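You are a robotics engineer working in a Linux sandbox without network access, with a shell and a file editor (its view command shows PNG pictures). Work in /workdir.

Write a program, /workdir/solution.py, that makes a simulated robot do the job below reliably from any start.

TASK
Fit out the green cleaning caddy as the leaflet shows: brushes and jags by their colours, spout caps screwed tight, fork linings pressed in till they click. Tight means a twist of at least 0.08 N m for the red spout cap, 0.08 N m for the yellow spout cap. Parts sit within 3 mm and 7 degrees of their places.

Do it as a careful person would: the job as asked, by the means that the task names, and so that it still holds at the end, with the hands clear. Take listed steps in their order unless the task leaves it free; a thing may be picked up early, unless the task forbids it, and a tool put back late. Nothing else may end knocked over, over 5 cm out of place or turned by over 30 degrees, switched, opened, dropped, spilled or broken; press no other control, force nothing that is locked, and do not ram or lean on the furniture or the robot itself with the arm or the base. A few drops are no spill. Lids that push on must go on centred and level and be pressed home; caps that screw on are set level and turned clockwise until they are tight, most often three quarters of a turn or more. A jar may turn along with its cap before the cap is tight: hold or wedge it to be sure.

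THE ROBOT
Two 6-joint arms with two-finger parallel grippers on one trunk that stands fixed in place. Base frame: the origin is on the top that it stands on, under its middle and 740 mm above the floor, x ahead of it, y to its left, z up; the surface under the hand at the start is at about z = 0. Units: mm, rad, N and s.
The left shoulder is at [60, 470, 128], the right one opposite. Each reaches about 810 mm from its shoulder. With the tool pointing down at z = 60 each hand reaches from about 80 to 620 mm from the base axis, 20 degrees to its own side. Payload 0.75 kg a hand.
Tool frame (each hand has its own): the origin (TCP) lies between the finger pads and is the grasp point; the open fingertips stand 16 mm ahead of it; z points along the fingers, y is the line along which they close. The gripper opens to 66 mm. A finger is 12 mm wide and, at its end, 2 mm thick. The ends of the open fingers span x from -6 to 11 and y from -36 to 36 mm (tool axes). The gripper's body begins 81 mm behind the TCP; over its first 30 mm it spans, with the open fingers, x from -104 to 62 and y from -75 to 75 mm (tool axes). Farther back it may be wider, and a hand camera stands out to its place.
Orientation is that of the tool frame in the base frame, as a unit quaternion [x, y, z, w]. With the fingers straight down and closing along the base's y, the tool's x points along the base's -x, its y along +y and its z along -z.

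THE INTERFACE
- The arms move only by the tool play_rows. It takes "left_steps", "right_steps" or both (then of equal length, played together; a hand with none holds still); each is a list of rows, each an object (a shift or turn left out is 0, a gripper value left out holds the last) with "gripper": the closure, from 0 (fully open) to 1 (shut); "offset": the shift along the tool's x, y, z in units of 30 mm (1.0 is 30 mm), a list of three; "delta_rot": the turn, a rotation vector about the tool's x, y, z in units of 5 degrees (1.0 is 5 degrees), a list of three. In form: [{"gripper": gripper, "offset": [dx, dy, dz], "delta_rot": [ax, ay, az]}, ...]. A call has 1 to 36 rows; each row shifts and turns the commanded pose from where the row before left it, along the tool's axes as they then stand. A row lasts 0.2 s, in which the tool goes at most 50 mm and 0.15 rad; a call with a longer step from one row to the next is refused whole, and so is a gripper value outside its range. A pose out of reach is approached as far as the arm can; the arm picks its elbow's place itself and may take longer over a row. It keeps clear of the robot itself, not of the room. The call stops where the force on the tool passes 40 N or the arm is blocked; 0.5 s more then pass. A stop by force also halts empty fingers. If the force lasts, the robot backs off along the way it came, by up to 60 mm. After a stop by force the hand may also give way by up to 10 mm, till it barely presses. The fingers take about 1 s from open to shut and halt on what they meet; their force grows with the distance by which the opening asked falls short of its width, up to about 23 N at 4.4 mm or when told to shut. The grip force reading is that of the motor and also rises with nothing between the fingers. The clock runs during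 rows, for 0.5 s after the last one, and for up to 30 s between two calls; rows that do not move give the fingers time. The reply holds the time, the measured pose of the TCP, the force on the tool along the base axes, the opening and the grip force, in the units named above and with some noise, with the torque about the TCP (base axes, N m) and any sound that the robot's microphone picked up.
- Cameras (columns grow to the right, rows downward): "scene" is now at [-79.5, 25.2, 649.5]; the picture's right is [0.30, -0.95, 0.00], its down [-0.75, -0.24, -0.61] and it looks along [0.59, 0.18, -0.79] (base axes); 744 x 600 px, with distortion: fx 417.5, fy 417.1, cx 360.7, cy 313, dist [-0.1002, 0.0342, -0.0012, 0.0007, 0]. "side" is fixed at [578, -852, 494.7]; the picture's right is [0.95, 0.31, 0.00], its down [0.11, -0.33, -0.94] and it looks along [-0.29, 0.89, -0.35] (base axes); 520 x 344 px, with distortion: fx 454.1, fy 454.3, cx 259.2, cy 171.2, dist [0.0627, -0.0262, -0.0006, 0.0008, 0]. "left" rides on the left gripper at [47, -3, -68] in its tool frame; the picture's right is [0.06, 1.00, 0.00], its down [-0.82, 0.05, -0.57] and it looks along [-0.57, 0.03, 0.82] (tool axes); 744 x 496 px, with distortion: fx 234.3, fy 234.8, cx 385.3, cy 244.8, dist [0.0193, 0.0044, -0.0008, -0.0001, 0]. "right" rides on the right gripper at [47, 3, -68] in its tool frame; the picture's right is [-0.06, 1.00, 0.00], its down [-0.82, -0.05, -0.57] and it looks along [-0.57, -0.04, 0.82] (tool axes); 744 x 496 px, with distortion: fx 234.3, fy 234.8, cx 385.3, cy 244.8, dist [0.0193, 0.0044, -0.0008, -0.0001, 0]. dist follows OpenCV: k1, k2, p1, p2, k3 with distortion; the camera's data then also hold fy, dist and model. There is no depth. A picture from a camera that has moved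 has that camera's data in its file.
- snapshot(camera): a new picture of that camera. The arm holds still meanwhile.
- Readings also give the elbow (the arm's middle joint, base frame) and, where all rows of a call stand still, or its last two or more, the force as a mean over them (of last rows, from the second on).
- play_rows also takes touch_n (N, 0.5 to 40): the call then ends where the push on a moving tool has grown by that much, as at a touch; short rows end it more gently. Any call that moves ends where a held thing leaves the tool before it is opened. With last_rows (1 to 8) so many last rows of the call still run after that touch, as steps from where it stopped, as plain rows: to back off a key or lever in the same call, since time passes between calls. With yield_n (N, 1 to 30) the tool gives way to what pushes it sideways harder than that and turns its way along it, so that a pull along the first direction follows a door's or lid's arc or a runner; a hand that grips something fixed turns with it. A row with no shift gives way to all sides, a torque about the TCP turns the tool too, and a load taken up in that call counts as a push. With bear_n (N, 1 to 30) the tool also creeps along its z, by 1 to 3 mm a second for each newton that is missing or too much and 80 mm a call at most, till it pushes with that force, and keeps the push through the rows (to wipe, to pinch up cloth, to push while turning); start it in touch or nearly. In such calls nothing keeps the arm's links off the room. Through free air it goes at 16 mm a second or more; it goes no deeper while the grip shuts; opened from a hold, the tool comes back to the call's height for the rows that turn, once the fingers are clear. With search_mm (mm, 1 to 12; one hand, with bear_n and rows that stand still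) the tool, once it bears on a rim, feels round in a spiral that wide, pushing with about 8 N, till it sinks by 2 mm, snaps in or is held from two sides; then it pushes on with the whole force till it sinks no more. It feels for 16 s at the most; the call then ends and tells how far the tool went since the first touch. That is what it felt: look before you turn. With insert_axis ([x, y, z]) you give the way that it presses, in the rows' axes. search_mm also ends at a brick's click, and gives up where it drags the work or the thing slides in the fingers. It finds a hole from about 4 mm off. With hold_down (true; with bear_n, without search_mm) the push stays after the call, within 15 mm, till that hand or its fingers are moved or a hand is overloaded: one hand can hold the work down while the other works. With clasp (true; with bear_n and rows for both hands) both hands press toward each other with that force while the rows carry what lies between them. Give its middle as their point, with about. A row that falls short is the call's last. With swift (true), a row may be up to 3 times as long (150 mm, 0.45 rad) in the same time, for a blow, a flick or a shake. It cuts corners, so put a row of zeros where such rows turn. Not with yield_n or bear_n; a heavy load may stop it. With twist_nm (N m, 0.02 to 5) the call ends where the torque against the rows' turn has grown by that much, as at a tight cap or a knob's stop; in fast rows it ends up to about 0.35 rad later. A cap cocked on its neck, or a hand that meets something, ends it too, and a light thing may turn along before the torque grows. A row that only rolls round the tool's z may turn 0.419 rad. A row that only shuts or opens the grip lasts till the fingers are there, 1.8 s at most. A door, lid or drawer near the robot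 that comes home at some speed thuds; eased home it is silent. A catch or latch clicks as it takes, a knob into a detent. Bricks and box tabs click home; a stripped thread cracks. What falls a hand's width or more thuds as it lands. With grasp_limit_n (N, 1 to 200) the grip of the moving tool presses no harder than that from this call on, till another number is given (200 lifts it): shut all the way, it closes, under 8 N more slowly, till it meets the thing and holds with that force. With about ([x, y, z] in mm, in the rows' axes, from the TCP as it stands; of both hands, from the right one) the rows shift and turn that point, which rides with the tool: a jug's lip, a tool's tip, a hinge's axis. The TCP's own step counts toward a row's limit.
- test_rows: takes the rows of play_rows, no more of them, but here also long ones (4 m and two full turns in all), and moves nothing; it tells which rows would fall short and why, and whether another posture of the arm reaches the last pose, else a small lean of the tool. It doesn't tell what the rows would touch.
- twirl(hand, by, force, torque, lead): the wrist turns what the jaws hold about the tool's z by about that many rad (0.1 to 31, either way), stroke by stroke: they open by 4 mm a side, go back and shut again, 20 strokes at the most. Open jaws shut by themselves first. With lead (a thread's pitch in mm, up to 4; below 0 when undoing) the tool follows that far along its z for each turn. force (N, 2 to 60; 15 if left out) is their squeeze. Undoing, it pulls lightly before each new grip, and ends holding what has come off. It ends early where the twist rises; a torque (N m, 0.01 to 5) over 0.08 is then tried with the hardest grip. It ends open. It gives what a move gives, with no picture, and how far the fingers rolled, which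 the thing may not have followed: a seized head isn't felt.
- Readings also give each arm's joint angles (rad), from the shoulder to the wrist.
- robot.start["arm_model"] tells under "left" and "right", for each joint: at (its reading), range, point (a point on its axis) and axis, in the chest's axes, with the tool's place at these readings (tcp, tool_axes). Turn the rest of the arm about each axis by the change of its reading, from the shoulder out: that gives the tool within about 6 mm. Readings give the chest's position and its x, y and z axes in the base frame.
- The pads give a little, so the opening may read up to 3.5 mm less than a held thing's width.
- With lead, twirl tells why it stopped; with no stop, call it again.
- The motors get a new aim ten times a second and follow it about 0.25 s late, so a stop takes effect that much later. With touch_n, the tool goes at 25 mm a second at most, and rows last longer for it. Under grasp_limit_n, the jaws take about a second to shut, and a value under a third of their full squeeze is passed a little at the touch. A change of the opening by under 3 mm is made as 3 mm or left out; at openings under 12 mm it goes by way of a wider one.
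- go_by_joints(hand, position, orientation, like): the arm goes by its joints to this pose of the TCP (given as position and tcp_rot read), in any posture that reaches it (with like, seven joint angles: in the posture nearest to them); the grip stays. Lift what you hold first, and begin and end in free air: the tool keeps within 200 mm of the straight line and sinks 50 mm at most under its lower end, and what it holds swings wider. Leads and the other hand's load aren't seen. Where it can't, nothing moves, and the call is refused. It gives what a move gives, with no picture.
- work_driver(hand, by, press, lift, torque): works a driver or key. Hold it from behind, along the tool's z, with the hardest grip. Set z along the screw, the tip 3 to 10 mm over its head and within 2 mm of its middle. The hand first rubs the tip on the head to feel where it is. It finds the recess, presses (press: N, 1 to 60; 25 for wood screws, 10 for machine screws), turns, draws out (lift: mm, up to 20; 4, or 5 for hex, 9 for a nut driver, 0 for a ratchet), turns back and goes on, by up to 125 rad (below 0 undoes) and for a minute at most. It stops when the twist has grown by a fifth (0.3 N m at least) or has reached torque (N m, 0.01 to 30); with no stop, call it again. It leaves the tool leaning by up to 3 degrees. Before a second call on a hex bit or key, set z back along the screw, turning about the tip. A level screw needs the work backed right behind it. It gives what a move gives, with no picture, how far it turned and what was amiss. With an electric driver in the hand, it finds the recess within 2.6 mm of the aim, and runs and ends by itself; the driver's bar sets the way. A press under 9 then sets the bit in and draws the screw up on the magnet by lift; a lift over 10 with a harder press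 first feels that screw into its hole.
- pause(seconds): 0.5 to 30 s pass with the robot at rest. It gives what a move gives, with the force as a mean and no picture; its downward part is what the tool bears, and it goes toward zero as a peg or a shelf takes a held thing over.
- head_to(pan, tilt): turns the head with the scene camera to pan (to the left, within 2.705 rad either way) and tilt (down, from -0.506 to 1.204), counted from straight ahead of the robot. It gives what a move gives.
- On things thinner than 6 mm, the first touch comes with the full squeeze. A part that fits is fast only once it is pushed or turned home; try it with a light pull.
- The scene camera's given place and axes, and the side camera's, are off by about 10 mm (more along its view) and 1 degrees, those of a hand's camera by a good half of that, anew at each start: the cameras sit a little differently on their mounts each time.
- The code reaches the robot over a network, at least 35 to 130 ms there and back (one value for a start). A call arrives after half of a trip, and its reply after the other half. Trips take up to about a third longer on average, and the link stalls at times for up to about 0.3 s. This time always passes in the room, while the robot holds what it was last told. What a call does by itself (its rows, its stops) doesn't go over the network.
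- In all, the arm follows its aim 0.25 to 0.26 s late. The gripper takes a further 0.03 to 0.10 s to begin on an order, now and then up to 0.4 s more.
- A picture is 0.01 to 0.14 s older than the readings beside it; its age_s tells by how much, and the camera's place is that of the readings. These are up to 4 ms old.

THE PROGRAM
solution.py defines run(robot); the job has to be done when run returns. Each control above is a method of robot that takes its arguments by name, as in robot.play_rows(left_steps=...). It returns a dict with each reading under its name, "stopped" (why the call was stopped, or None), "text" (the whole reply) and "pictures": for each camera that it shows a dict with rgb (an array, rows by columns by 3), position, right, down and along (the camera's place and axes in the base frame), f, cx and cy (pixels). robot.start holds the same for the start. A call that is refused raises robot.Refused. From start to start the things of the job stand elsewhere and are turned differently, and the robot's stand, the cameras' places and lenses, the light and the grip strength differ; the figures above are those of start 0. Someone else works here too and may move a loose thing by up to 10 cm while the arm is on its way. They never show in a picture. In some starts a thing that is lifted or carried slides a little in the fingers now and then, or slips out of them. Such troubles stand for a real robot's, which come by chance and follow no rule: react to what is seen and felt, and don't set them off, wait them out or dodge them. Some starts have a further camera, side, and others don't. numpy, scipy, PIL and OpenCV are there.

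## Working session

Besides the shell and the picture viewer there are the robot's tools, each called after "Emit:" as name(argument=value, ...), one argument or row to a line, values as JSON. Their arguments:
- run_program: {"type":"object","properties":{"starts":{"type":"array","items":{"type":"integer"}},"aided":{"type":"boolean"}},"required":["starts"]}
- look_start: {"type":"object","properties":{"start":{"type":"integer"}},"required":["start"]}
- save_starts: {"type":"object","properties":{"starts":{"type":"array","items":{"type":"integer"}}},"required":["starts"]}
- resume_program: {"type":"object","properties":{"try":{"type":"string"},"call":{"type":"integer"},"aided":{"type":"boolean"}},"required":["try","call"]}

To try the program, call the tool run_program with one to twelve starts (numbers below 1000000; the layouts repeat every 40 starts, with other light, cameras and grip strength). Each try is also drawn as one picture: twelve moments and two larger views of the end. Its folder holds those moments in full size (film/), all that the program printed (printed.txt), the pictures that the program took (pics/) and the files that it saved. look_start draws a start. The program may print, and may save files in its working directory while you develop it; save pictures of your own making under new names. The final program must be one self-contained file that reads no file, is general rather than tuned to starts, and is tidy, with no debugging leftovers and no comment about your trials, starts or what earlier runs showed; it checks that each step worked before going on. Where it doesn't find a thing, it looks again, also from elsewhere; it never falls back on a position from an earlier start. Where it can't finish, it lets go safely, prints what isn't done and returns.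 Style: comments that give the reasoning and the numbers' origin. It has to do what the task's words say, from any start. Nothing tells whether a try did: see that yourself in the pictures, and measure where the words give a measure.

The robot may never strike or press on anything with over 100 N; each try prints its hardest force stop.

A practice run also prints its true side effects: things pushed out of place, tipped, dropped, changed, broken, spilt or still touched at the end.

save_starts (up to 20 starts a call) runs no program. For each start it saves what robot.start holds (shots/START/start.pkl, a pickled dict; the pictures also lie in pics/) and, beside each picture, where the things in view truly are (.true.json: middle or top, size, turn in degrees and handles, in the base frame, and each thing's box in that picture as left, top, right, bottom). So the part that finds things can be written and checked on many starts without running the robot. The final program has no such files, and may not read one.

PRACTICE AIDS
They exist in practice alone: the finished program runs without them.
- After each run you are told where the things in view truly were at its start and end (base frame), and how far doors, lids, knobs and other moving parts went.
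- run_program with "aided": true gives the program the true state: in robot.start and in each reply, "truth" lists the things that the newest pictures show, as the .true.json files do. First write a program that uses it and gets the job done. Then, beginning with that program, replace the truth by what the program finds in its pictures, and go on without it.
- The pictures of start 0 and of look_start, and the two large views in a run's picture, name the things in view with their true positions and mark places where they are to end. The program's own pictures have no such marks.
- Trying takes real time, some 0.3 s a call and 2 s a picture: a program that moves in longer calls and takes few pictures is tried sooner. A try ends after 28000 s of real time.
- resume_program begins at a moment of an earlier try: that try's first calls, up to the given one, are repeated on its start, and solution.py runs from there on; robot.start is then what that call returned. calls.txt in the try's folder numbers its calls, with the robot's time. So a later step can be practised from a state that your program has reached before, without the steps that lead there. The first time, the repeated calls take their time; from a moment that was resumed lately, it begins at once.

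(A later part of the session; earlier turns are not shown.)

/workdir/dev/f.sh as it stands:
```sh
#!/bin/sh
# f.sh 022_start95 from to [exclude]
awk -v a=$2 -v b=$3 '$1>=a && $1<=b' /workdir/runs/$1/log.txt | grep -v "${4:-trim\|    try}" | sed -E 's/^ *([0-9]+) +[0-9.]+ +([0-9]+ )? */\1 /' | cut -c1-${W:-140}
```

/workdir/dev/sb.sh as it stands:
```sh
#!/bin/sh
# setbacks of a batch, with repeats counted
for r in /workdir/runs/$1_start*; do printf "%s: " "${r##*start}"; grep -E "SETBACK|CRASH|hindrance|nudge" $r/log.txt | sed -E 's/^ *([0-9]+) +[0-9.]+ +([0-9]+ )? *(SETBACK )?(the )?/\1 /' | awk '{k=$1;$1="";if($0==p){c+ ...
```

Emit:
run_program(
  starts=[64,65,66,67,68,69,70,71],
  aided=true,
)

```text
start 64: the program ran to its end; ended at 1002 s after 730 calls; force stops 0; side effects: none; picture: runs/027_start64/film.png
truly, at the start (base frame, mm): caddy fork middle [445.0, 425.0, 85.0], turned -90.0 degrees; caddy fork middle [445.0, 495.0, 85.0], turned -90.0 degrees; three colour tip block middle [233.0, 525.0, 32.0], turned -58.0 degrees; red bore brush middle [455.0, 162.0, 56.0], turned -90.0 degrees; yellow bore brush middle [455.0, 330.0, 56.0], turned -90.0 degrees; blue bore brush middle [455.0, 106.0, 56.0], turned -90.0 degrees; red patch jag middle [455.0, 50.0, 47.0], turned -90.0 degrees; yellow patch jag middle [455.0, 218.0, 47.0], turned -90.0 degrees; blue patch jag middle [455.0, 274.0, 47.0], turned -90.0 degrees; square solvent bottle middle [474.0, -63.0, 55.0], turned 147.0 degrees; square oil bottle middle [549.0, -138.0, 40.0], turned 63.0 degrees; patch tin middle [182.0, -108.0, 23.0], turned 67.0 degrees; wooden rod handle middle [410.0, -205.0, 71.0], turned -90.0 degrees; brass rod guide middle [311.0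, -207.0, 27.0], turned 36.0 degrees; orange fork lining middle [502.0, 574.0, 25.0], turned 2.0 degrees; orange fork lining middle [335.0, 510.0, 25.0], turned 1.0 degrees
truly, at the end (base frame, mm): caddy fork middle [445.0, 425.0, 85.0], turned -90.0 degrees; caddy fork middle [445.0, 495.0, 85.0], turned -90.0 degrees; three colour tip block middle [279.0, 264.0, 42.0], turned -90.0 degrees; red bore brush middle [293.0, 299.0, 86.0], turned 164.0 degrees; yellow bore brush middle [293.0, 265.0, 86.0], turned -134.0 degrees; blue bore brush middle [293.0, 229.0, 86.0], turned 147.0 degrees; red patch jag middle [263.0, 299.0, 77.0], turned 180.0 degrees; yellow patch jag middle [263.0, 265.0, 77.0], turned -121.0 degrees; blue patch jag middle [263.0, 230.0, 77.0], turned -89.0 degrees; square solvent bottle middle [474.0, -63.0, 55.0], turned 147.0 degrees; square oil bottle middle [549.0, -138.0, 40.0], turned 63.0 degrees; patch tin middle [181.0, -108.0, 23.0], turned 67.0 degrees; wooden rod handle middle [410.0, -205.0, 71.0], turned -90.0 degrees; brass rod guide middle [311.0, -207.0, 27.0], turned 36.0 degrees; orange fork lining middle [502.0, 574.0, 25.0], turned 2.0 degrees; orange fork lining middle [335.0, 510.0, 25.0], turned 0.0 degrees
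The caddy is fitted out.

start 65: the program ran to its end; ended at 1261 s after 913 calls; force stops 0; side effects: none; picture: runs/027_start65/film.png
truly, at the start (base frame, mm): caddy fork middle [445.0, 525.0, 85.0], turned -90.0 degrees; caddy fork middle [445.0, 595.0, 85.0], turned -90.0 degrees; three colour tip block middle [203.0, 635.0, 32.0], turned 116.0 degrees; red bore brush middle [455.0, 262.0, 56.0], turned -90.0 degrees; yellow bore brush middle [455.0, 430.0, 56.0], turned -90.0 degrees; blue bore brush middle [455.0, 206.0, 56.0], turned -90.0 degrees; red patch jag middle [455.0, 150.0, 47.0], turned -90.0 degrees; yellow patch jag middle [455.0, 318.0, 47.0], turned -90.0 degrees; blue patch jag middle [455.0, 374.0, 47.0], turned -90.0 degrees; square solvent bottle middle [260.0, -56.0, 55.0], turned 131.0 degrees; square oil bottle middle [399.0, -48.0, 52.0], turned -122.0 degrees; patch tin middle [218.0, 60.0, 27.0], turned 103.0 degrees; wooden rod handle middle [410.0, -105.0, 71.0], turned -90.0 degrees; brass rod guide middle [551.0, 50.0, 15.0], turned 46.0 degrees; orange fork lining middle [455.0, 680.0, 34.0], turned -90.0 degrees; orange fork lining middle [370.0, 680.0, 34.0], turned -90.0 degrees
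truly, at the end (base frame, mm): caddy fork middle [445.0, 525.0, 85.0], turned -90.0 degrees; caddy fork middle [445.0, 595.0, 85.0], turned -90.0 degrees; three colour tip block middle [279.0, 364.0, 42.0], turned -90.0 degrees; red bore brush middle [294.0, 399.0, 86.0], turned -90.0 degrees; yellow bore brush middle [293.0, 364.0, 86.0], turned -180.0 degrees; blue bore brush middle [294.0, 330.0, 86.0], turned -139.0 degrees; red patch jag middle [263.0, 399.0, 77.0], turned -122.0 degrees; yellow patch jag middle [264.0, 364.0, 77.0], turned 15.0 degrees; blue patch jag middle [264.0, 329.0, 77.0], turned 61.0 degrees; square solvent bottle middle [260.0, -56.0, 55.0], turned 131.0 degrees; square oil bottle middle [399.0, -48.0, 52.0], turned -122.0 degrees; patch tin middle [218.0, 60.0, 27.0], turned 103.0 degrees; wooden rod handle middle [410.0, -105.0, 71.0], turned -90.0 degrees; brass rod guide middle [551.0, 50.0, 15.0], turned 46.0 degrees; orange fork lining middle [455.0, 680.0, 34.0], turned -90.0 degrees; orange fork lining middle [370.0, 680.0, 34.0], turned -90.0 degrees
The caddy is fitted out.

start 66: the program ran to its end; ended at 3646 s after 2171 calls; force stops 14, the hardest at 48 N; side effects: none; picture: runs/027_start66/film.png
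truly, at the start (base frame, mm): caddy fork middle [445.0, 525.0, 85.0], turned -90.0 degrees; caddy fork middle [445.0, 595.0, 85.0], turned -90.0 degrees; three colour tip block middle [229.0, 636.0, 32.0], turned 158.0 degrees; red bore brush middle [455.0, 262.0, 56.0], turned -90.0 degrees; yellow bore brush middle [455.0, 430.0, 56.0], turned -90.0 degrees; blue bore brush middle [455.0, 206.0, 56.0], turned -90.0 degrees; red patch jag middle [455.0, 150.0, 47.0], turned -90.0 degrees; yellow patch jag middle [455.0, 318.0, 47.0], turned -90.0 degrees; blue patch jag middle [455.0, 374.0, 47.0], turned -90.0 degrees; square solvent bottle middle [414.0, 47.0, 55.0], turned -168.0 degrees; square oil bottle middle [540.0, 34.0, 40.0], turned -158.0 degrees; patch tin middle [170.0, 255.0, 21.0], turned -63.0 degrees; wooden rod handle middle [410.0, -105.0, 71.0], turned -90.0 degrees; brass rod guide middle [213.0, 25.0, 27.0], turned -21.0 degrees; orange fork lining middle [361.0, 665.0, 25.0], turned -44.0 degrees; red spout cap middle [356.0, 21.0, 26.0], turned -116.0 degrees
truly, at the end (base frame, mm): caddy fork middle [445.0, 525.0, 85.0], turned -90.0 degrees; caddy fork middle [445.0, 595.0, 85.0], turned -90.0 degrees; three colour tip block middle [261.0, 378.0, 42.0], turned -84.0 degrees; red bore brush middle [273.0, 415.0, 86.0], turned -112.0 degrees; yellow bore brush middle [276.0, 380.0, 86.0], turned 153.0 degrees; blue bore brush middle [279.0, 345.0, 86.0], turned 80.0 degrees; red patch jag middle [242.0, 411.0, 77.0], turned 156.0 degrees; yellow patch jag middle [247.0, 377.0, 77.0], turned -97.0 degrees; blue patch jag middle [250.0, 342.0, 77.0], turned 156.0 degrees; square solvent bottle middle [414.0, 47.0, 55.0], turned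 -168.0 degrees; square oil bottle middle [540.0, 34.0, 40.0], turned -158.0 degrees; patch tin middle [169.0, 255.0, 21.0], turned -63.0 degrees; wooden rod handle middle [410.0, -105.0, 71.0], turned -90.0 degrees; brass rod guide middle [213.0, 25.0, 27.0], turned -21.0 degrees; orange fork lining middle [361.0, 665.0, 25.0], turned -48.0 degrees; red spout cap middle [355.0, 19.0, 25.0], turned -119.0 degrees
Giving up on the red jag: the red jag can't be gripped where it lies.
Giving up on the yellow jag: the yellow jag can't be found.
Giving up on the yellow jag: the yellow jag is no longer where it was.
Not done: yellow jag

start 67: the program ran to its end; ended at 1187 s after 878 calls; force stops 0; side effects: none; picture: runs/027_start67/film.png
truly, at the start (base frame, mm): caddy fork middle [445.0, 425.0, 85.0], turned -90.0 degrees; caddy fork middle [445.0, 495.0, 85.0], turned -90.0 degrees; three colour tip block middle [167.0, 229.0, 27.0], turned -101.0 degrees; red bore brush middle [455.0, 162.0, 56.0], turned -90.0 degrees; yellow bore brush middle [455.0, 330.0, 56.0], turned -90.0 degrees; blue bore brush middle [455.0, 106.0, 56.0], turned -90.0 degrees; red patch jag middle [455.0, 50.0, 47.0], turned -90.0 degrees; yellow patch jag middle [455.0, 218.0, 47.0], turned -90.0 degrees; blue patch jag middle [455.0, 274.0, 47.0], turned -90.0 degrees; square solvent bottle middle [466.0, -65.0, 55.0], turned 14.0 degrees; square oil bottle middle [435.0, -1.0, 52.0], turned -50.0 degrees; patch tin middle [187.0, -126.0, 25.0], turned 75.0 degrees; wooden rod handle middle [410.0, -205.0, 71.0], turned -90.0 degrees; brass rod guide middle [491.0, 7.0, 27.0], turned -81.0 degrees; orange fork lining middle [471.0, 558.0, 25.0],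 turned -164.0 degrees; orange fork lining middle [338.0, 524.0, 25.0], turned 155.0 degrees
truly, at the end (base frame, mm): caddy fork middle [445.0, 425.0, 85.0], turned -90.0 degrees; caddy fork middle [445.0, 495.0, 85.0], turned -90.0 degrees; three colour tip block middle [279.0, 264.0, 42.0], turned -90.0 degrees; red bore brush middle [294.0, 299.0, 86.0], turned 75.0 degrees; yellow bore brush middle [294.0, 264.0, 86.0], turned 91.0 degrees; blue bore brush middle [294.0, 229.0, 86.0], turned 134.0 degrees; red patch jag middle [264.0, 300.0, 77.0], turned -46.0 degrees; yellow patch jag middle [264.0, 264.0, 77.0], turned -150.0 degrees; blue patch jag middle [263.0, 229.0, 77.0], turned 60.0 degrees; square solvent bottle middle [466.0, -65.0, 55.0], turned 14.0 degrees; square oil bottle middle [435.0, -1.0, 52.0], turned -50.0 degrees; patch tin middle [186.0, -126.0, 24.0], turned 75.0 degrees; wooden rod handle middle [410.0, -205.0, 71.0], turned -90.0 degrees; brass rod guide middle [491.0, 7.0, 27.0], turned -81.0 degrees; orange fork lining middle [471.0, 558.0, 25.0], turned -165.0 degrees; orange fork lining middle [338.0, 524.0, 25.0], turned 156.0 degrees
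The caddy is fitted out.

start 68: the program ran to its end; ended at 948 s after 704 calls; force stops 0; side effects: none; picture: runs/027_start68/film.png
truly, at the start (base frame, mm): caddy fork middle [445.0, 525.0, 85.0], turned -90.0 degrees; caddy fork middle [445.0, 595.0, 85.0], turned -90.0 degrees; three colour tip block middle [170.0, 597.0, 28.0], turned 123.0 degrees; red bore brush middle [455.0, 262.0, 56.0], turned -90.0 degrees; yellow bore brush middle [455.0, 430.0, 56.0], turned -90.0 degrees; blue bore brush middle [455.0, 206.0, 56.0], turned -90.0 degrees; red patch jag middle [455.0, 150.0, 47.0], turned -90.0 degrees; yellow patch jag middle [455.0, 318.0, 47.0], turned -90.0 degrees; blue patch jag middle [455.0, 374.0, 47.0], turned -90.0 degrees; square solvent bottle middle [531.0, -100.0, 43.0], turned 95.0 degrees; square oil bottle middle [478.0, 66.0, 52.0], turned 173.0 degrees; patch tin middle [226.0, -38.0, 27.0], turned 23.0 degrees; wooden rod handle middle [410.0, -105.0, 71.0], turned -90.0 degrees; brass rod guide middle [323.0, -19.0, 27.0], turned 97.0 degrees; orange fork lining middle [475.0, 687.0, 25.0], turned 65.0 degrees; orange fork lining middle [329.0, 688.0, 25.0], turned 22.0 degrees
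truly, at the end (base frame, mm): caddy fork middle [445.0, 525.0, 85.0], turned -90.0 degrees; caddy fork middle [445.0, 595.0, 85.0], turned -90.0 degrees; three colour tip block middle [278.0, 364.0, 42.0], turned -90.0 degrees; red bore brush middle [293.0, 399.0, 86.0], turned -29.0 degrees; yellow bore brush middle [293.0, 364.0, 86.0], turned 153.0 degrees; blue bore brush middle [293.0, 329.0, 86.0], turned -121.0 degrees; red patch jag middle [263.0, 399.0, 77.0], turned -150.0 degrees; yellow patch jag middle [263.0, 364.0, 77.0], turned -150.0 degrees; blue patch jag middle [263.0, 330.0, 77.0], turned -120.0 degrees; square solvent bottle middle [531.0, -100.0, 43.0], turned 95.0 degrees; square oil bottle middle [478.0, 66.0, 52.0], turned 173.0 degrees; patch tin middle [226.0, -38.0, 27.0], turned 24.0 degrees; wooden rod handle middle [410.0, -105.0, 71.0], turned -90.0 degrees; brass rod guide middle [323.0, -19.0, 27.0], turned 97.0 degrees; orange fork lining middle [475.0, 687.0, 25.0], turned 66.0 degrees; orange fork lining middle [329.0, 688.0, 25.0], turned 22.0 degrees
The caddy is fitted out.

start 69: the program ran to its end; ended at 855 s after 668 calls; force stops 0; side effects: none; picture: runs/027_start69/film.png
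truly, at the start (base frame, mm): caddy fork middle [445.0, 525.0, 85.0], turned -90.0 degrees; caddy fork middle [445.0, 595.0, 85.0], turned -90.0 degrees; three colour tip block middle [170.0, 617.0, 28.0], turned 7.0 degrees; red bore brush middle [455.0, 262.0, 56.0], turned -90.0 degrees; yellow bore brush middle [455.0, 430.0, 56.0], turned -90.0 degrees; blue bore brush middle [455.0, 206.0, 56.0], turned -90.0 degrees; red patch jag middle [455.0, 150.0, 47.0], turned -90.0 degrees; yellow patch jag middle [455.0, 318.0, 47.0], turned -90.0 degrees; blue patch jag middle [455.0, 374.0, 47.0], turned -90.0 degrees; square solvent bottle middle [285.0, -64.0, 55.0], turned 6.0 degrees; square oil bottle middle [474.0, -50.0, 52.0], turned -146.0 degrees; patch tin middle [544.0, -47.0, 15.0], turned -88.0 degrees; wooden rod handle middle [410.0, -105.0, 71.0], turned -90.0 degrees; brass rod guide middle [167.0, 166.0, 15.0], turned 167.0 degrees; orange fork lining middle [488.0, 699.0, 25.0], turned 84.0 degrees; orange fork lining middle [332.0, 628.0, 25.0], turned 179.0 degrees
truly, at the end (base frame, mm): caddy fork middle [445.0, 525.0, 85.0], turned -90.0 degrees; caddy fork middle [445.0, 595.0, 85.0], turned -90.0 degrees; three colour tip block middle [279.0, 364.0, 42.0], turned -90.0 degrees; red bore brush middle [293.0, 399.0, 86.0], turned -90.0 degrees; yellow bore brush middle [294.0, 364.0, 86.0], turned 178.0 degrees; blue bore brush middle [293.0, 329.0, 86.0], turned 123.0 degrees; red patch jag middle [264.0, 399.0, 77.0], turned -120.0 degrees; yellow patch jag middle [264.0, 364.0, 77.0], turned 150.0 degrees; blue patch jag middle [264.0, 329.0, 77.0], turned -180.0 degrees; square solvent bottle middle [285.0, -64.0, 55.0], turned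 6.0 degrees; square oil bottle middle [474.0, -50.0, 52.0], turned -146.0 degrees; patch tin middle [544.0, -47.0, 15.0], turned -88.0 degrees; wooden rod handle middle [410.0, -105.0, 71.0], turned -90.0 degrees; brass rod guide middle [167.0, 166.0, 15.0], turned 167.0 degrees; orange fork lining middle [488.0, 699.0, 25.0], turned 85.0 degrees; orange fork lining middle [332.0, 628.0, 25.0], turned 179.0 degrees
The caddy is fitted out.

start 70: the program ran to its end; ended at 931 s after 727 calls; force stops 0; side effects: none; picture: runs/027_start70/film.png
truly, at the start (base frame, mm): caddy fork middle [445.0, 425.0, 85.0], turned -90.0 degrees; caddy fork middle [445.0, 495.0, 85.0], turned -90.0 degrees; three colour tip block middle [299.0, 464.0, 32.0], turned 141.0 degrees; red bore brush middle [455.0, 162.0, 56.0], turned -90.0 degrees; yellow bore brush middle [455.0, 330.0, 56.0], turned -90.0 degrees; blue bore brush middle [455.0, 106.0, 56.0], turned -90.0 degrees; red patch jag middle [455.0, 50.0, 47.0], turned -90.0 degrees; yellow patch jag middle [455.0, 218.0, 47.0], turned -90.0 degrees; blue patch jag middle [455.0, 274.0, 47.0], turned -90.0 degrees; square solvent bottle middle [577.0, -72.0, 22.0], turned 129.0 degrees; square oil bottle middle [275.0, -59.0, 52.0], turned 123.0 degrees; patch tin middle [181.0, 98.0, 23.0], turned -89.0 degrees; wooden rod handle middle [410.0, -205.0, 71.0], turned -90.0 degrees; brass rod guide middle [314.0, -146.0, 27.0], turned 37.0 degrees; orange fork lining middle [479.0, 582.0, 25.0], turned 133.0 degrees; orange fork lining middle [370.0, 580.0, 34.0], turned -90.0 degrees
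truly, at the end (base frame, mm): caddy fork middle [445.0, 425.0, 85.0], turned -90.0 degrees; caddy fork middle [445.0, 495.0, 85.0], turned -90.0 degrees; three colour tip block middle [279.0, 265.0, 42.0], turned -90.0 degrees; red bore brush middle [293.0, 300.0, 86.0], turned 149.0 degrees; yellow bore brush middle [293.0, 265.0, 86.0], turned 29.0 degrees; blue bore brush middle [294.0, 229.0, 86.0], turned -76.0 degrees; red patch jag middle [264.0, 299.0, 77.0], turned 89.0 degrees; yellow patch jag middle [264.0, 265.0, 77.0], turned 150.0 degrees; blue patch jag middle [263.0, 230.0, 77.0], turned -1.0 degrees; square solvent bottle middle [577.0, -72.0, 22.0], turned 129.0 degrees; square oil bottle middle [275.0, -59.0, 52.0], turned 123.0 degrees; patch tin middle [181.0, 98.0, 23.0], turned -89.0 degrees; wooden rod handle middle [410.0, -205.0, 71.0], turned -90.0 degrees; brass rod guide middle [314.0, -146.0, 27.0], turned 37.0 degrees; orange fork lining middle [479.0, 582.0, 25.0], turned 136.0 degrees; orange fork lining middle [370.0, 580.0, 34.0], turned -90.0 degrees
The caddy is fitted out.

start 71: the program ran to its end; ended at 1299 s after 943 calls; force stops 0; side effects: none; picture: runs/027_start71/film.png
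truly, at the start (base frame, mm): caddy fork middle [445.0, 425.0, 85.0], turned -90.0 degrees; caddy fork middle [445.0, 495.0, 85.0], turned -90.0 degrees; three colour tip block middle [297.0, 476.0, 32.0], turned -84.0 degrees; red bore brush middle [455.0, 162.0, 56.0], turned -90.0 degrees; yellow bore brush middle [455.0, 330.0, 56.0], turned -90.0 degrees; blue bore brush middle [455.0, 106.0, 56.0], turned -90.0 degrees; red patch jag middle [455.0, 50.0, 47.0], turned -90.0 degrees; yellow patch jag middle [455.0, 218.0, 47.0], turned -90.0 degrees; blue patch jag middle [455.0, 274.0, 47.0], turned -90.0 degrees; square solvent bottle middle [307.0, -50.0, 55.0], turned -73.0 degrees; square oil bottle middle [237.0, -130.0, 52.0], turned 61.0 degrees; patch tin middle [167.0, -6.0, 15.0], turned 156.0 degrees; wooden rod handle middle [410.0, -205.0, 71.0], turned -90.0 degrees; brass rod guide middle [453.0, -82.0, 27.0], turned -85.0 degrees; orange fork lining middle [475.0, 541.0, 25.0], turned -119.0 degrees; orange fork lining middle [370.0, 580.0, 34.0], turned -90.0 degrees
truly, at the end (base frame, mm): caddy fork middle [445.0, 425.0, 85.0], turned -90.0 degrees; caddy fork middle [445.0, 495.0, 85.0], turned -90.0 degrees; three colour tip block middle [278.0, 264.0, 42.0], turned -90.0 degrees; red bore brush middle [292.0, 300.0, 86.0], turned 115.0 degrees; yellow bore brush middle [293.0, 264.0, 86.0], turned 150.0 degrees; blue bore brush middle [293.0, 230.0, 86.0], turned 169.0 degrees; red patch jag middle [263.0, 299.0, 77.0], turned 31.0 degrees; yellow patch jag middle [365.0, 244.0, 47.0], turned 26.0 degrees; blue patch jag middle [263.0, 229.0, 77.0], turned -104.0 degrees; square solvent bottle middle [307.0, -50.0, 55.0], turned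 -73.0 degrees; square oil bottle middle [237.0, -130.0, 52.0], turned 61.0 degrees; patch tin middle [167.0, -6.0, 15.0], turned 156.0 degrees; wooden rod handle middle [410.0, -205.0, 71.0], turned -90.0 degrees; brass rod guide middle [453.0, -82.0, 27.0], turned -85.0 degrees; orange fork lining middle [475.0, 541.0, 25.0], turned -121.0 degrees; orange fork lining middle [370.0, 580.0, 34.0], turned -90.0 degrees
Giving up on the yellow jag: the yellow jag slipped out of the fingers.
Giving up on the yellow jag: the yellow jag can't be gripped where it lies.
Not done: yellow jag
```

```bash
cd /workdir/dev; W=1500 ./sb.sh 027; grep -n "STOP\|stopped" ../runs/027_start66/log.txt | head -30; grep -c . ../runs/027_start66/calls.txt; grep -i "force\|stop" ../runs/027_start66/calls.txt | head -30
```

```text
64: 125 red jag slipped out of the fingers; 146 there is no clear way; 213 yellow jag slipped out of the fingers; 299 blue jag slipped out of the fingers; 377 fingers did not get round the red brush; 399 red brush slipped out of the fingers x2; 461 red brush is no longer where it was; 517 yellow brush slipped out of the fingers; 527 yellow brush is no longer where it was; 646 blue brush slipped out of the fingers
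65: 124 red jag slipped out of the fingers x2; 206 fingers did not close on the red jag as they should; 214 red jag is no longer where it was x3; 282 fingers did not close on the red jag as they should; 290 red jag is no longer where it was; 404 yellow jag slipped out of the fingers; 487 blue jag slipped out of the fingers; 515 fingers did not close on the blue jag as they should; 631 red brush slipped out of the fingers; 715 yellow brush slipped out of the fingers; 813 blue brush slipped out of the fingers
66: 124 red jag slipped out of the fingers; 134 hindrance red brush; 153 red brush slipped out of the fingers; 162 hindrance yellow jag; 181 yellow jag slipped out of the fingers; 190 red jag can't be gripped where it lies x7; 238 yellow jag can't be gripped where it lies x4; 293 yellow jag does not show between the fingers; 416 blue jag slipped out of the fingers; 442 fingers did not close on the blue jag as they should; 540 blue jag does not go in; 648 tip block can't be found; 709 tip block has moved; 817 yellow jag can't be found x3; 1065 yellow jag is no longer where it was x2; 1178 yellow jag can't be found x5; 1647 yellow brush slipped out of the fingers; 1758 blue brush slipped out of the fingers; 1806 fingers did not get round the blue brush; 1898 red jag can't be gripped where it lies; 1967 yellow jag can't be gripped where it lies x9; 2159 yellow jag is no longer where it was
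67: 121 red jag slipped out of the fingers; 181 yellow jag slipped out of the fingers; 270 blue jag slipped out of the fingers; 298 fingers did not close on the blue jag as they should; 313 blue jag can't be gripped where it lies; 442 red brush slipped out of the fingers; 547 yellow brush slipped out of the fingers; 641 blue brush slipped out of the fingers x2; 768 blue brush does not go in
68: 77 tip block is no longer where it was; 120 tip block slipped out of the fingers; 175 red jag slipped out of the fingers; 259 yellow jag slipped out of the fingers; 361 blue jag slipped out of the fingers; 450 red brush slipped out of the fingers; 532 yellow brush slipped out of the fingers; 623 blue brush slipped out of the fingers
69: 127 red jag slipped out of the fingers; 152 fingers did not close on the red jag as they should; 214 yellow jag slipped out of the fingers; 296 blue jag slipped out of the fingers; 328 blue jag is no longer where it was; 437 red brush slipped out of the fingers; 523 yellow brush slipped out of the fingers; 619 blue brush slipped out of the fingers
70: 138 red jag slipped out of the fingers; 235 yellow jag slipped out of the fingers; 319 blue jag slipped out of the fingers; 384 red brush slipped out of the fingers; 471 yellow brush slipped out of the fingers x3; 651 blue brush slipped out of the fingers
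71: 126 red jag slipped out of the fingers; 219 yellow jag slipped out of the fingers; 230 yellow jag is no longer where it was x8; 520 yellow jag slipped out of the fingers; 539 blue jag slipped out of the fingers; 632 red brush slipped out of the fingers; 679 red brush is no longer where it was; 745 yellow brush slipped out of the fingers; 837 blue brush slipped out of the fingers; 893 yellow jag can't be gripped where it lies x10
401: 472  645.6 STOP play_rows stopped in row 2 (left hand): the force on the tool passed its limit at 43 N (the readings are from after the stop); the commanded pose is now the measured one
402: 473  646.9 STOP play_rows stopped in row 2 (left hand): the force on the tool passed its limit at 40 N (the readings are from after the stop); the commanded pose is now the measured one
430: 502  681.4 STOP play_rows stopped in row 7 (left hand): the force on the tool passed its limit at 45 N (the readings are from after the stop); the commanded pose is now the measured one
431: 503  682.5 STOP play_rows stopped in row 2 (left hand): the force on the tool passed its limit at 44 N (the readings are from after the stop); the commanded pose is now the measured one
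432: 504  683.6 STOP play_rows stopped in row 2 (left hand): the force on the tool passed its limit at 44 N (the readings are from after the stop); the commanded pose is now the measured one
441: 514  695.9 STOP play_rows stopped in row 5 (left hand): the force on the tool passed its limit at 40 N (the readings are from after the stop); the commanded pose is now the measured one
445: 518  698.8 STOP play_rows stopped in row 6 (left hand): the force on the tool passed its limit at 45 N (the readings are from after the stop); the commanded pose is now the measured one
446: 519  699.9 STOP play_rows stopped in row 2 (left hand): the force on the tool passed its limit at 44 N (the readings are from after the stop); the commanded pose is now the measured one
447: 520  701.0 STOP play_rows stopped in row 2 (left hand): the force on the tool passed its limit at 45 N (the readings are from after the stop); the commanded pose is now the measured one
456: 530  713.0 STOP play_rows stopped in row 6 (left hand): the force on the tool passed its limit at 48 N (the readings are from after the stop); the commanded pose is now the measured one
460: 534  716.1 STOP play_rows stopped in row 7 (left hand): the force on the tool passed its limit at 47 N (the readings are from after the stop); the commanded pose is now the measured one
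461: 535  717.2 STOP play_rows stopped in row 2 (left hand): the force on the tool passed its limit at 48 N (the readings are from after the stop); the commanded pose is now the measured one
462: 536  718.4 STOP play_rows stopped in row 2 (left hand): the force on the tool passed its limit at 41 N (the readings are from after the stop); the commanded pose is now the measured one
465: 540  722.2 STOP play_rows stopped in row 6 (left hand): the force on the tool passed its limit at 40 N (the readings are from after the stop); the commanded pose is now the measured one
2469:1580 2701.1 STOP play_rows stopped in row 5 (left hand): the force on the tool changed by as much as was asked; the commanded pose now lies on the row's line, as far along as the tool got
2470:1583 2704.1 STOP play_rows stopped in row 2 (left hand): the force on the tool changed by as much as was asked; the commanded pose now lies on the row's line, as far along as the tool got
2171
```

```bash
cd /workdir/dev; W=170 ./f.sh 027_start66 416 560 "trim\|    try\|final" | head -120
```

```text
416 SETBACK the blue jag slipped out of the fingers
422 detect blue jag 0.82 (353.8,330.0,46.2 t88.0 a-171 y-171.7) err 0.8,1.0,-1.8 t84
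422 pick blue jag left 15.3 (366.4,334.7,59.8 t2.0 a-171 y8.7) (0, 0, 20) 23.0 skew0
426 confirm blue jag 0.85 (352.7,329.2,48.0 t87.8 a-168 y-168.8) err -0.3,0.2,-0.0 t84
426 together 2 0.77 (351.8,329.0,51.6 t81.6 a-168 y-168.2) lean err -1.2,-0.0,3.6 t84
426 pick blue jag left 5.7 (353.6,332.7,60.4 t21.8 a4 y-167.8) (0, 0, 20) 23.0 skew0
429 confirm blue jag 0.74 (352.9,329.6,54.8 t76.0 a-169 y-163.3) lean err -0.1,0.6,6.8 t84
429 together 3 0.77 (352.6,329.8,49.8 t83.0 a-168 y-158.9) lean err -0.4,0.8,1.8 t84
429 pick blue jag left 6.9 (353.7,331.7,60.4 t23.7 a24 y-168.7) (0, 0, 20) 23.0 skew0
431 confirm blue jag 0.75 (353.3,329.0,42.4 t82.3 a-166 y172.2) lean err 0.3,0.0,-5.6 t84
431 together 3 0.71 (352.9,328.8,51.6 t82.5 a-169 y-154.4) lean err -0.1,-0.2,3.6 t84
431 pick blue jag left 4.8 (354.6,332.5,60.4 t22.9 a2 y-168.3) (0, 0, 20) 23.0 skew0
436 at part [-0.1 -0.3 -0.3 | -0.1 0.1 -0.1]
437 confirm blue jag 0.66 (353.7,329.6,52.4 t86.2 a-170 y-165.7) lean err 0.7,0.6,4.4 t84
437 together 3 0.69 (353.3,329.9,55.2 t89.2 a-169 y-170.3) lean err 0.3,0.9,7.2 t84
437 shifted [0.8 -0.8 -3.8 | -0.6 8.1 1.1]
439 shut 3.4 of 9.0 [1.6 -4.5 -0.3 | -1.9 -8.1 -0.3]
442 SETBACK the fingers did not close on the blue jag as they should
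446 pick blue jag left 5.3 (352.3,330.7,61.3 t48.1 a26 y-169.3) (0, 0, 20) 23.0 skew0
450 loose 0.68 330 [ 0.06 -2.66 -0.93] [ 0.46 -0.57 -0.59]
450 confirm blue jag 0.82 (359.3,331.6,48.4 t88.4 a-132 y-132.8) err 0.3,0.6,1.4 t90
450 pick blue jag left 18.9 (351.2,325.0,62.8 t1.6 a-131 y47.6) (0, 0, 45) 22.8 skew0
453 confirm blue jag 0.79 (358.3,331.1,47.6 t88.7 a-133 y-133.1) err -0.7,0.1,0.6 t90
453 together 2 0.78 (358.3,331.0,48.1 t88.6 a-132 y-132.9) err -0.7,-0.0,1.1 t90
453 pick blue jag left 7.7 (358.4,333.4,58.7 t28.6 a47 y-132.5) (0, 0, 20) 23.0 skew0
456 confirm blue jag 0.79 (358.5,331.4,49.9 t88.2 a-134 y-134.1) err -0.5,0.4,2.9 t90
456 together 3 0.79 (358.3,331.4,49.0 t88.4 a-132 y-133.0) err -0.7,0.4,2.0 t90
456 pick blue jag left 6.6 (358.5,333.8,59.6 t28.4 a47 y-132.6) (0, 0, 20) 23.0 skew0
461 at part [1.3 -0.5 0.5 | 0.1 -0.1 0.2]
462 confirm blue jag 0.67 (358.3,331.5,46.8 t88.4 a-132 y-132.3) err -0.7,0.5,-0.2 t90
462 together 3 0.76 (358.4,331.6,47.6 t89.5 a-132 y-132.8) err -0.6,0.6,0.6 t90
462 shifted [-0.6 -0.0 1.3 | 0.1 1.0 -0.1]
464 shut 9.8 of 9.0 [1.1 -3.3 -0.4 | 0.0 -0.6 -0.4]
466 carry True (263.2,333.1,47.7 t0.3 a-87 y-164.9) (272.7,335.5,76.8 t60.6 a-165 y-164.9)
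469 loose 0.31 216 [1.42 9.93 1.64] [-0.4  -0.03  3.12]
469 grip 0.47 0.75 [0.0 0.2 0.0 | -0.0 0.3 0.0] [-2.8 -0.1 -1.7 | -0.1 30.4 -0.5]
469 host 0.11 240 [ 0.1  -0.21 -0.03] [0.21 0.3  0.04]
472 STOP play_rows stopped in row 2 (left hand): the force on the tool passed its limit at 43 N (the readings are from after the stop); the commanded pose is now the meas
473 STOP play_rows stopped in row 2 (left hand): the force on the tool passed its limit at 40 N (the readings are from after the stop); the commanded pose is now the meas
474 feel r0.0 level 35.3 [ 2.35 -0.74 35.5 ] [6.8 1.  7.1]
475 feel r1.0 level 36.7 [-0.44 -0.09 36.18] [4.7 0.4 0.3]
476 feel r1.4 level 35.0 [-0.18 -0.09 36.14] [-3.9  1.4  4.7]
477 feel r1.8 level 35.3 [-0.69  0.27 35.77] [ 5.7  0.2 -1.5]
478 feel r2.2 level 32.8 [ 0.11 -0.34 36.79] [-7.6  0.4  9.9]
479 feel r2.6 level 34.8 [-1.01  0.06 35.27] [10.3 -0.3 -0.5]
480 feel r0.0 level 31.3 [-0.61  0.26 35.76] [-6.2  1.7  9.9]
481 feel r1.0 level 33.3 [-0.57  0.35 36.22] [-4.8  1.5  5.1]
482 feel r1.4 level 33.8 [-0.9   0.02 35.53] [6.9 0.2 0.3]
483 feel r1.8 level 32.2 [-0.26  0.04 36.76] [-7.2  1.9 10.8]
484 feel r2.2 level 34.2 [-0.92  0.2  35.37] [ 9.6  0.4 -0.4]
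485 feel r0.0 level 30.7 [-0.5  -0.03 35.36] [-7.2  2.2 10.9]
486 feel r1.0 level 32.7 [-0.46  0.24 36.14] [-3.8  0.9  8.1]
487 feel r1.4 level 34.5 [-1.21  0.43 35.04] [10.5 -0.6 -1.9]
488 feel r1.8 level 31.9 [-0.7   0.31 35.63] [-6.9  1.2  9.8]
489 feel r2.2 level 33.9 [-1.22  0.42 34.8 ] [10.4  0.9  0.1]
490 feel r2.6 level 32.1 [ 0.04  0.63 36.59] [-8.4  1.5 12.3]
491 feel r3.0 level 34.1 [-1.37  0.92 35.06] [11.3  0.2 -1. ]
492 feel r0.0 level 30.6 [-1.28  1.04 35.03] [-1.7  0.9  9.9]
493 feel r1.0 level 32.6 [-0.7   0.76 35.5 ] [-5.4  1.8  8.1]
494 feel r1.4 level 34.5 [-1.28  0.73 35.12] [ 6.9 -0.2 -0.2]
495 feel r1.8 level 32.6 [-0.77  0.85 35.84] [-6.6  1.7 12. ]
496 feel r2.2 level 34.6 [-1.55  0.9  34.85] [11.5  1.  -0.8]
496 down False [-1.5 0.9 34.8 | -0.1 -1.6 -0.0] [11.5  1.  -0.8]
500 grip 0.72 0.73 [-0.1 -0.1 0.3 | 0.0 0.7 0.5] [-0.7 -0.0 0.6 | 0.1 1.5 0.5]
500 host 0.25 55 [-0.02  0.07  0.19] [ 0.59 -0.09 -0.6 ]
502 STOP play_rows stopped in row 7 (left hand): the force on the tool passed its limit at 45 N (the readings are from after the stop); the commanded pose is now the meas
503 STOP play_rows stopped in row 2 (left hand): the force on the tool passed its limit at 44 N (the readings are from after the stop); the commanded pose is now the meas
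504 STOP play_rows stopped in row 2 (left hand): the force on the tool passed its limit at 44 N (the readings are from after the stop); the commanded pose is now the meas
505 feel r0.0 level 39.1 [-0.14  0.17 37.81] [ 3.   0.  -0.2]
506 feel r1.0 level 37.2 [-0.34 -0.41 37.54] [ 8.8 -0.8 -1.1]
507 feel r1.4 level 34.9 [ 0.26  0.27 37.9 ] [-7.3  1.3  8.5]
508 feel r1.8 level 36.9 [-0.49 -0.01 36.82] [ 9.   0.3 -3. ]
509 feel r2.2 level 33.8 [ 0.83 -0.23 37.4 ] [-6.6  1.3  7. ]
510 feel r2.6 level 35.1 [-0.93  0.21 36.36] [9.  0.8 1.6]
511 feel r3.0 level 34.0 [ 0.66  0.24 37.29] [-7.2  2.3  8.7]
511 down False [0.7 0.2 37.3 | 0.7 -0.6 -0.0] [-7.2  2.3  8.7]
514 STOP play_rows stopped in row 5 (left hand): the force on the tool passed its limit at 40 N (the readings are from after the stop); the commanded pose is now the meas
515 grip 0.72 0.74 [-0.4 -0.1 0.4 | -0.0 1.1 0.4] [-0.7 -0.1 0.6 | 0.0 1.4 0.5]
515 host 0.27 53 [-0.04 -0.28  0.  ] [-0.13 -0.02 -0.23]
518 STOP play_rows stopped in row 6 (left hand): the force on the tool passed its limit at 45 N (the readings are from after the stop); the commanded pose is now the meas
519 STOP play_rows stopped in row 2 (left hand): the force on the tool passed its limit at 44 N (the readings are from after the stop); the commanded pose is now the meas
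520 STOP play_rows stopped in row 2 (left hand): the force on the tool passed its limit at 45 N (the readings are from after the stop); the commanded pose is now the meas
521 feel r0.0 level 40.1 [-0.37  0.35 38.6 ] [ 1.4  0.2 -0.9]
522 feel r1.0 level 37.9 [-1.59  0.16 38.43] [6.7 0.4 0.1]
523 feel r1.4 level 36.2 [-0.58 -0.16 38.19] [-5.8  0.1  7.5]
524 feel r1.8 level 37.8 [-1.84 -0.13 38.04] [ 8.1  0.7 -1.9]
525 feel r2.2 level 35.1 [ 0.91 -0.76 38.3 ] [-6.8  1.3  8.8]
526 feel r2.6 level 37.1 [-1.96  0.31 37.76] [ 9.4 -0.4 -0.5]
527 feel r3.0 level 35.1 [ 1.76 -0.44 38.83] [-6.8  1.4  8.5]
527 down False [3.2 -0.1 38.8 | 1.1 -0.2 -0.0] [-6.8  1.4  8.5]
530 STOP play_rows stopped in row 6 (left hand): the force on the tool passed its limit at 48 N (the readings are from after the stop); the commanded pose is now the meas
531 grip 0.73 0.73 [-0.5 -0.1 0.5 | -0.0 1.0 0.4] [-0.8 -0.1 0.5 | 0.1 1.8 0.4]
531 host 0.14 53 [ 0.31 -0.28 -0.05] [0.28 0.11 0.13]
534 STOP play_rows stopped in row 7 (left hand): the force on the tool passed its limit at 47 N (the readings are from after the stop); the commanded pose is now the meas
535 STOP play_rows stopped in row 2 (left hand): the force on the tool passed its limit at 48 N (the readings are from after the stop); the commanded pose is now the meas
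536 STOP play_rows stopped in row 2 (left hand): the force on the tool passed its limit at 41 N (the readings are from after the stop); the commanded pose is now the meas
537 feel r0.0 level 39.3 [ 1.22  0.86 38.71] [11.1  0.1 -4.1]
537 down False [-0.2 0.5 38.7 | -0.2 -0.7 -0.0] [11.1  0.1 -4.1]
540 STOP play_rows stopped in row 6 (left hand): the force on the tool passed its limit at 40 N (the readings are from after the stop); the commanded pose is now the meas
540 SETBACK the blue jag does not go in
544 grip 0.81 0.83 [-0.5 -0.0 0.4 | 0.0 1.5 0.3] [-0.7 0.0 0.8 | 0.0 1.4 0.4]
550 released [-0.4 1.3 -0.0 | -0.4 -0.2 -0.0]
553 confirm blue jag 0.84 (285.8,57.4,16.8 t89.8 a-120 y-120.4) err -0.2,-0.6,-0.2 t90
557 loose 0.20 400 [-7.18 -3.16 -2.81] [1.32 0.36 2.43]
560 loose 0.31 400 [-8.46 -1.73 -3.81] [0.68 0.07 3.08]
```

```bash
cd /workdir/dev; W=150 ./f.sh 027_start71 219 330 "trim\|    try\|final" | head -50;  W=150 ./f.sh 027_start71 480 522 "trim\|    try\|final" | head -40
```

```text
219 SETBACK the yellow jag slipped out of the fingers
226 detect yellow jag 0.70 (375.8,230.9,46.6 t63.5 a28 y32.7) lean err 12.8,5.9,-24.4 t0
226 pick yellow jag left 17.1 (378.6,231.8,61.4 t28.2 a-130 y32.7) (0, 0, 20) 18.0 skew0
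230 confirm yellow jag 0.48 (366.3,229.9,46.4 t87.9 a60 y60.8) err 3.3,4.9,-24.6 t0
230 SETBACK the yellow jag is no longer where it was
237 detect yellow jag 0.52 (382.0,212.5,47.1 t88.0 a-89 y-89.4) FAR
237 detect yellow jag 0.52 (382.0,212.5,47.1 t88.0 a-89 y-89.4) FAR
240 loose 0.85 399 [ 2.22 -0.8  -0.04] [ 0.28  0.6  -0.11]
240 detect yellow jag 0.35 (359.6,218.3,50.5 t79.9 a-146 y-145.5) lean err -3.4,-6.7,-20.5 t0
240 detect yellow jag 0.35 (359.6,218.3,50.5 t79.9 a-146 y-145.5) lean err -3.4,-6.7,-20.5 t0
243 detect yellow jag 0.31 (361.5,217.4,46.8 t85.3 a-138 y-140.0) lean err -1.5,-7.6,-24.2 t0
243 detect yellow jag 0.31 (361.5,217.4,46.8 t85.3 a-138 y-140.0) lean err -1.5,-7.6,-24.2 t0
246 detect yellow jag 0.36 (261.0,275.3,108.5 t87.9 a100 y100.8) FAR
246 detect yellow jag 0.36 (261.0,275.3,108.5 t87.9 a100 y100.8) FAR
249 detect yellow jag 0.38 (382.8,213.6,46.0 t88.0 a-92 y-92.3) FAR
249 detect yellow jag 0.38 (382.8,213.6,46.0 t88.0 a-92 y-92.3) FAR
252 detect yellow jag 0.53 (360.7,205.0,53.3 t77.2 a-98 y-99.2) lean err -2.3,-20.0,-17.7 t0
252 detect yellow jag 0.53 (360.7,205.0,53.3 t77.2 a-98 y-99.2) lean err -2.3,-20.0,-17.7 t0
255 detect yellow jag 0.69 (385.2,234.0,47.0 t89.2 a23 y23.6) lean FAR
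255 pick yellow jag left 15.5 (386.1,233.5,56.7 t24.2 a-149 y51.3) (0, 0, 20) 39.0 skew28
259 loose 0.70 229 [-0.59  0.65  0.8 ] [ 0.11 -0.35  0.29]
259 confirm yellow jag -0.06 (380.9,233.7,43.7 t88.7 a29 y29.8) lean FAR
259 SETBACK the yellow jag is no longer where it was
266 detect yellow jag 0.49 (363.8,222.7,47.3 t88.0 a-73 y-73.2) err 0.8,-2.3,-23.7 t0
266 detect yellow jag 0.49 (363.8,222.7,47.3 t88.0 a-73 y-73.2) err 0.8,-2.3,-23.7 t0
269 detect yellow jag 0.62 (252.5,274.7,66.3 t88.0 a90 y90.9) FAR
269 pick yellow jag left 11.3 (254.8,272.4,75.3 t28.1 a-76 y80.7) (0, 0, 20) 31.0 skew10
273 confirm yellow jag 0.54 (248.5,257.6,64.9 t88.1 a-90 y-90.9) FAR
273 pick yellow jag left 7.8 (248.6,254.9,75.2 t31.5 a63 y-90.4) (0, 0, 20) 23.0 skew0
277 confirm yellow jag 0.51 (247.6,255.0,66.2 t88.3 a-91 y-91.2) FAR
277 together 2 0.52 (250.2,254.8,59.0 t86.5 a-89 y-89.2) lean FAR
277 pick yellow jag left 23.5 (248.4,257.2,72.4 t22.4 a12 y-77.3) (0, 0, 20) 31.0 skew18
281 confirm yellow jag -0.28 (251.3,271.0,47.3 t87.9 a-93 y-94.0) FAR
281 SETBACK the yellow jag is no longer where it was
287 detect yellow jag 0.86 (381.2,215.3,52.2 t86.4 a-28 y-28.0) lean err 18.2,-9.7,-18.8 t0
287 pick yellow jag left 7.8 (383.1,210.7,62.5 t30.6 a123 y-27.0) (0, 0, 20) 23.0 skew0
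291 confirm yellow jag 0.48 (362.5,236.7,49.1 t87.7 a93 y93.9) err -0.5,11.7,-21.9 t0
291 SETBACK the yellow jag is no longer where it was
298 detect yellow jag 0.45 (363.8,219.3,46.5 t87.9 a81 y81.9) err 0.8,-5.7,-24.5 t0
298 detect yellow jag 0.45 (363.8,219.3,46.5 t87.9 a81 y81.9) err 0.8,-5.7,-24.5 t0
301 detect yellow jag 0.38 (362.3,230.1,46.8 t88.2 a96 y96.2) err -0.7,5.1,-24.2 t0
301 detect yellow jag 0.38 (362.3,230.1,46.8 t88.2 a96 y96.2) err -0.7,5.1,-24.2 t0
304 detect yellow jag 0.39 (362.5,218.3,48.4 t88.1 a-99 y-99.8) err -0.5,-6.7,-22.6 t0
304 detect yellow jag 0.39 (362.5,218.3,48.4 t88.1 a-99 y-99.8) err -0.5,-6.7,-22.6 t0
307 detect yellow jag 0.38 (407.9,-158.3,14.6 t78.5 a105 y109.2) lean FAR
307 detect yellow jag 0.38 (407.9,-158.3,14.6 t78.5 a105 y109.2) lean FAR
312 detect yellow jag 0.41 (373.7,251.3,47.6 t88.5 a70 y70.2) FAR
312 detect yellow jag 0.41 (373.7,251.3,47.6 t88.5 a70 y70.2) FAR
317 detect yellow jag 0.39 (371.4,251.4,47.8 t88.0 a73 y73.2) FAR
317 detect yellow jag 0.39 (371.4,251.4,47.8 t88.0 a73 y73.2) FAR
484 detect yellow jag 0.49 (380.1,228.6,47.3 t88.2 a-89 y-89.4) err 17.1,3.6,-23.7 t0
484 detect yellow jag 0.49 (380.1,228.6,47.3 t88.2 a-89 y-89.4) err 17.1,3.6,-23.7 t0
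489 detect yellow jag 0.87 (381.8,213.3,50.0 t87.8 a-32 y-31.2) lean FAR
489 pick yellow jag left 16.3 (373.3,214.0,63.9 t16.6 a65 y147.0) (0, 0, 20) 23.0 skew0
493 confirm yellow jag 0.67 (359.9,234.2,56.6 t70.7 a111 y108.7) lean err -3.1,9.2,-14.4 t0
493 pick yellow jag left 8.3 (364.6,232.2,69.4 t50.0 a-77 y-71.2) (0, 0, 20) 23.0 skew0
496 confirm yellow jag 0.83 (366.4,240.7,44.7 t87.5 a117 y118.0) lean err 1.4,-3.3,-2.3 t92
496 pick yellow jag left 25.6 (380.8,223.6,59.2 t11.1 a-139 y107.2) (0, 0, 6) 26.6 skew10
500 confirm yellow jag 0.93 (365.0,244.0,42.1 t85.2 a116 y120.8) lean err -0.0,0.0,-4.9 t92
500 together 2 0.70 (364.7,244.5,41.6 t87.7 a117 y120.2) lean err -0.3,0.5,-5.4 t92
500 pick yellow jag left 28.7 (380.0,224.2,58.0 t11.5 a159 y100.2) (0, 0, 6) 26.6 skew18
502 loose 0.81 357 [-0.73 -0.06 -0.18] [0.11 0.23 0.08]
502 confirm yellow jag 0.85 (366.6,241.2,50.0 t88.9 a117 y119.6) lean err 1.6,-2.8,3.0 t92
502 together 2 0.88 (365.7,242.8,46.9 t89.5 a117 y119.7) lean err 0.7,-1.2,-0.1 t92
502 pick yellow jag left 19.9 (359.2,258.2,60.7 t1.0 a-5 y117.6) (0, 0, 45) 20.4 skew0
506 confirm yellow jag 0.79 (365.6,243.4,50.0 t85.9 a116 y-112.0) lean err 0.6,-0.6,3.0 t92
506 together 3 0.82 (365.7,243.8,48.0 t89.6 a117 y115.1) lean err 0.7,-0.2,1.0 t92
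506 pick yellow jag left 18.7 (358.6,258.7,62.1 t4.4 a32 y117.4) (0, 0, 45) 20.4 skew0
511 at part [0.0 0.4 0.4 | -0.1 -0.3 -0.1]
512 confirm yellow jag 0.72 (365.9,243.6,48.3 t89.8 a117 y116.7) lean err 0.9,-0.4,1.3 t92
512 together 3 0.78 (365.9,243.5,48.9 t89.2 a117 y113.8) lean err 0.9,-0.5,1.9 t92
512 shifted [0.4 -0.2 -1.0 | 0.0 -0.4 0.0]
515 shut 5.5 of 6.4 [-0.7 -0.6 -0.3 | -0.1 0.6 -0.1]
517 STOP play_rows stopped in row 3 (left hand): the held thing left the tool; the commanded pose is now the measured one
520 SETBACK the yellow jag slipped out of the fingers
520 ===== blue jag
520 pick blue jag left 2.5 (461.0,271.2,50.5 t0.5 a13 y-25.7) (0, 0, 20) 23.0 skew0
```

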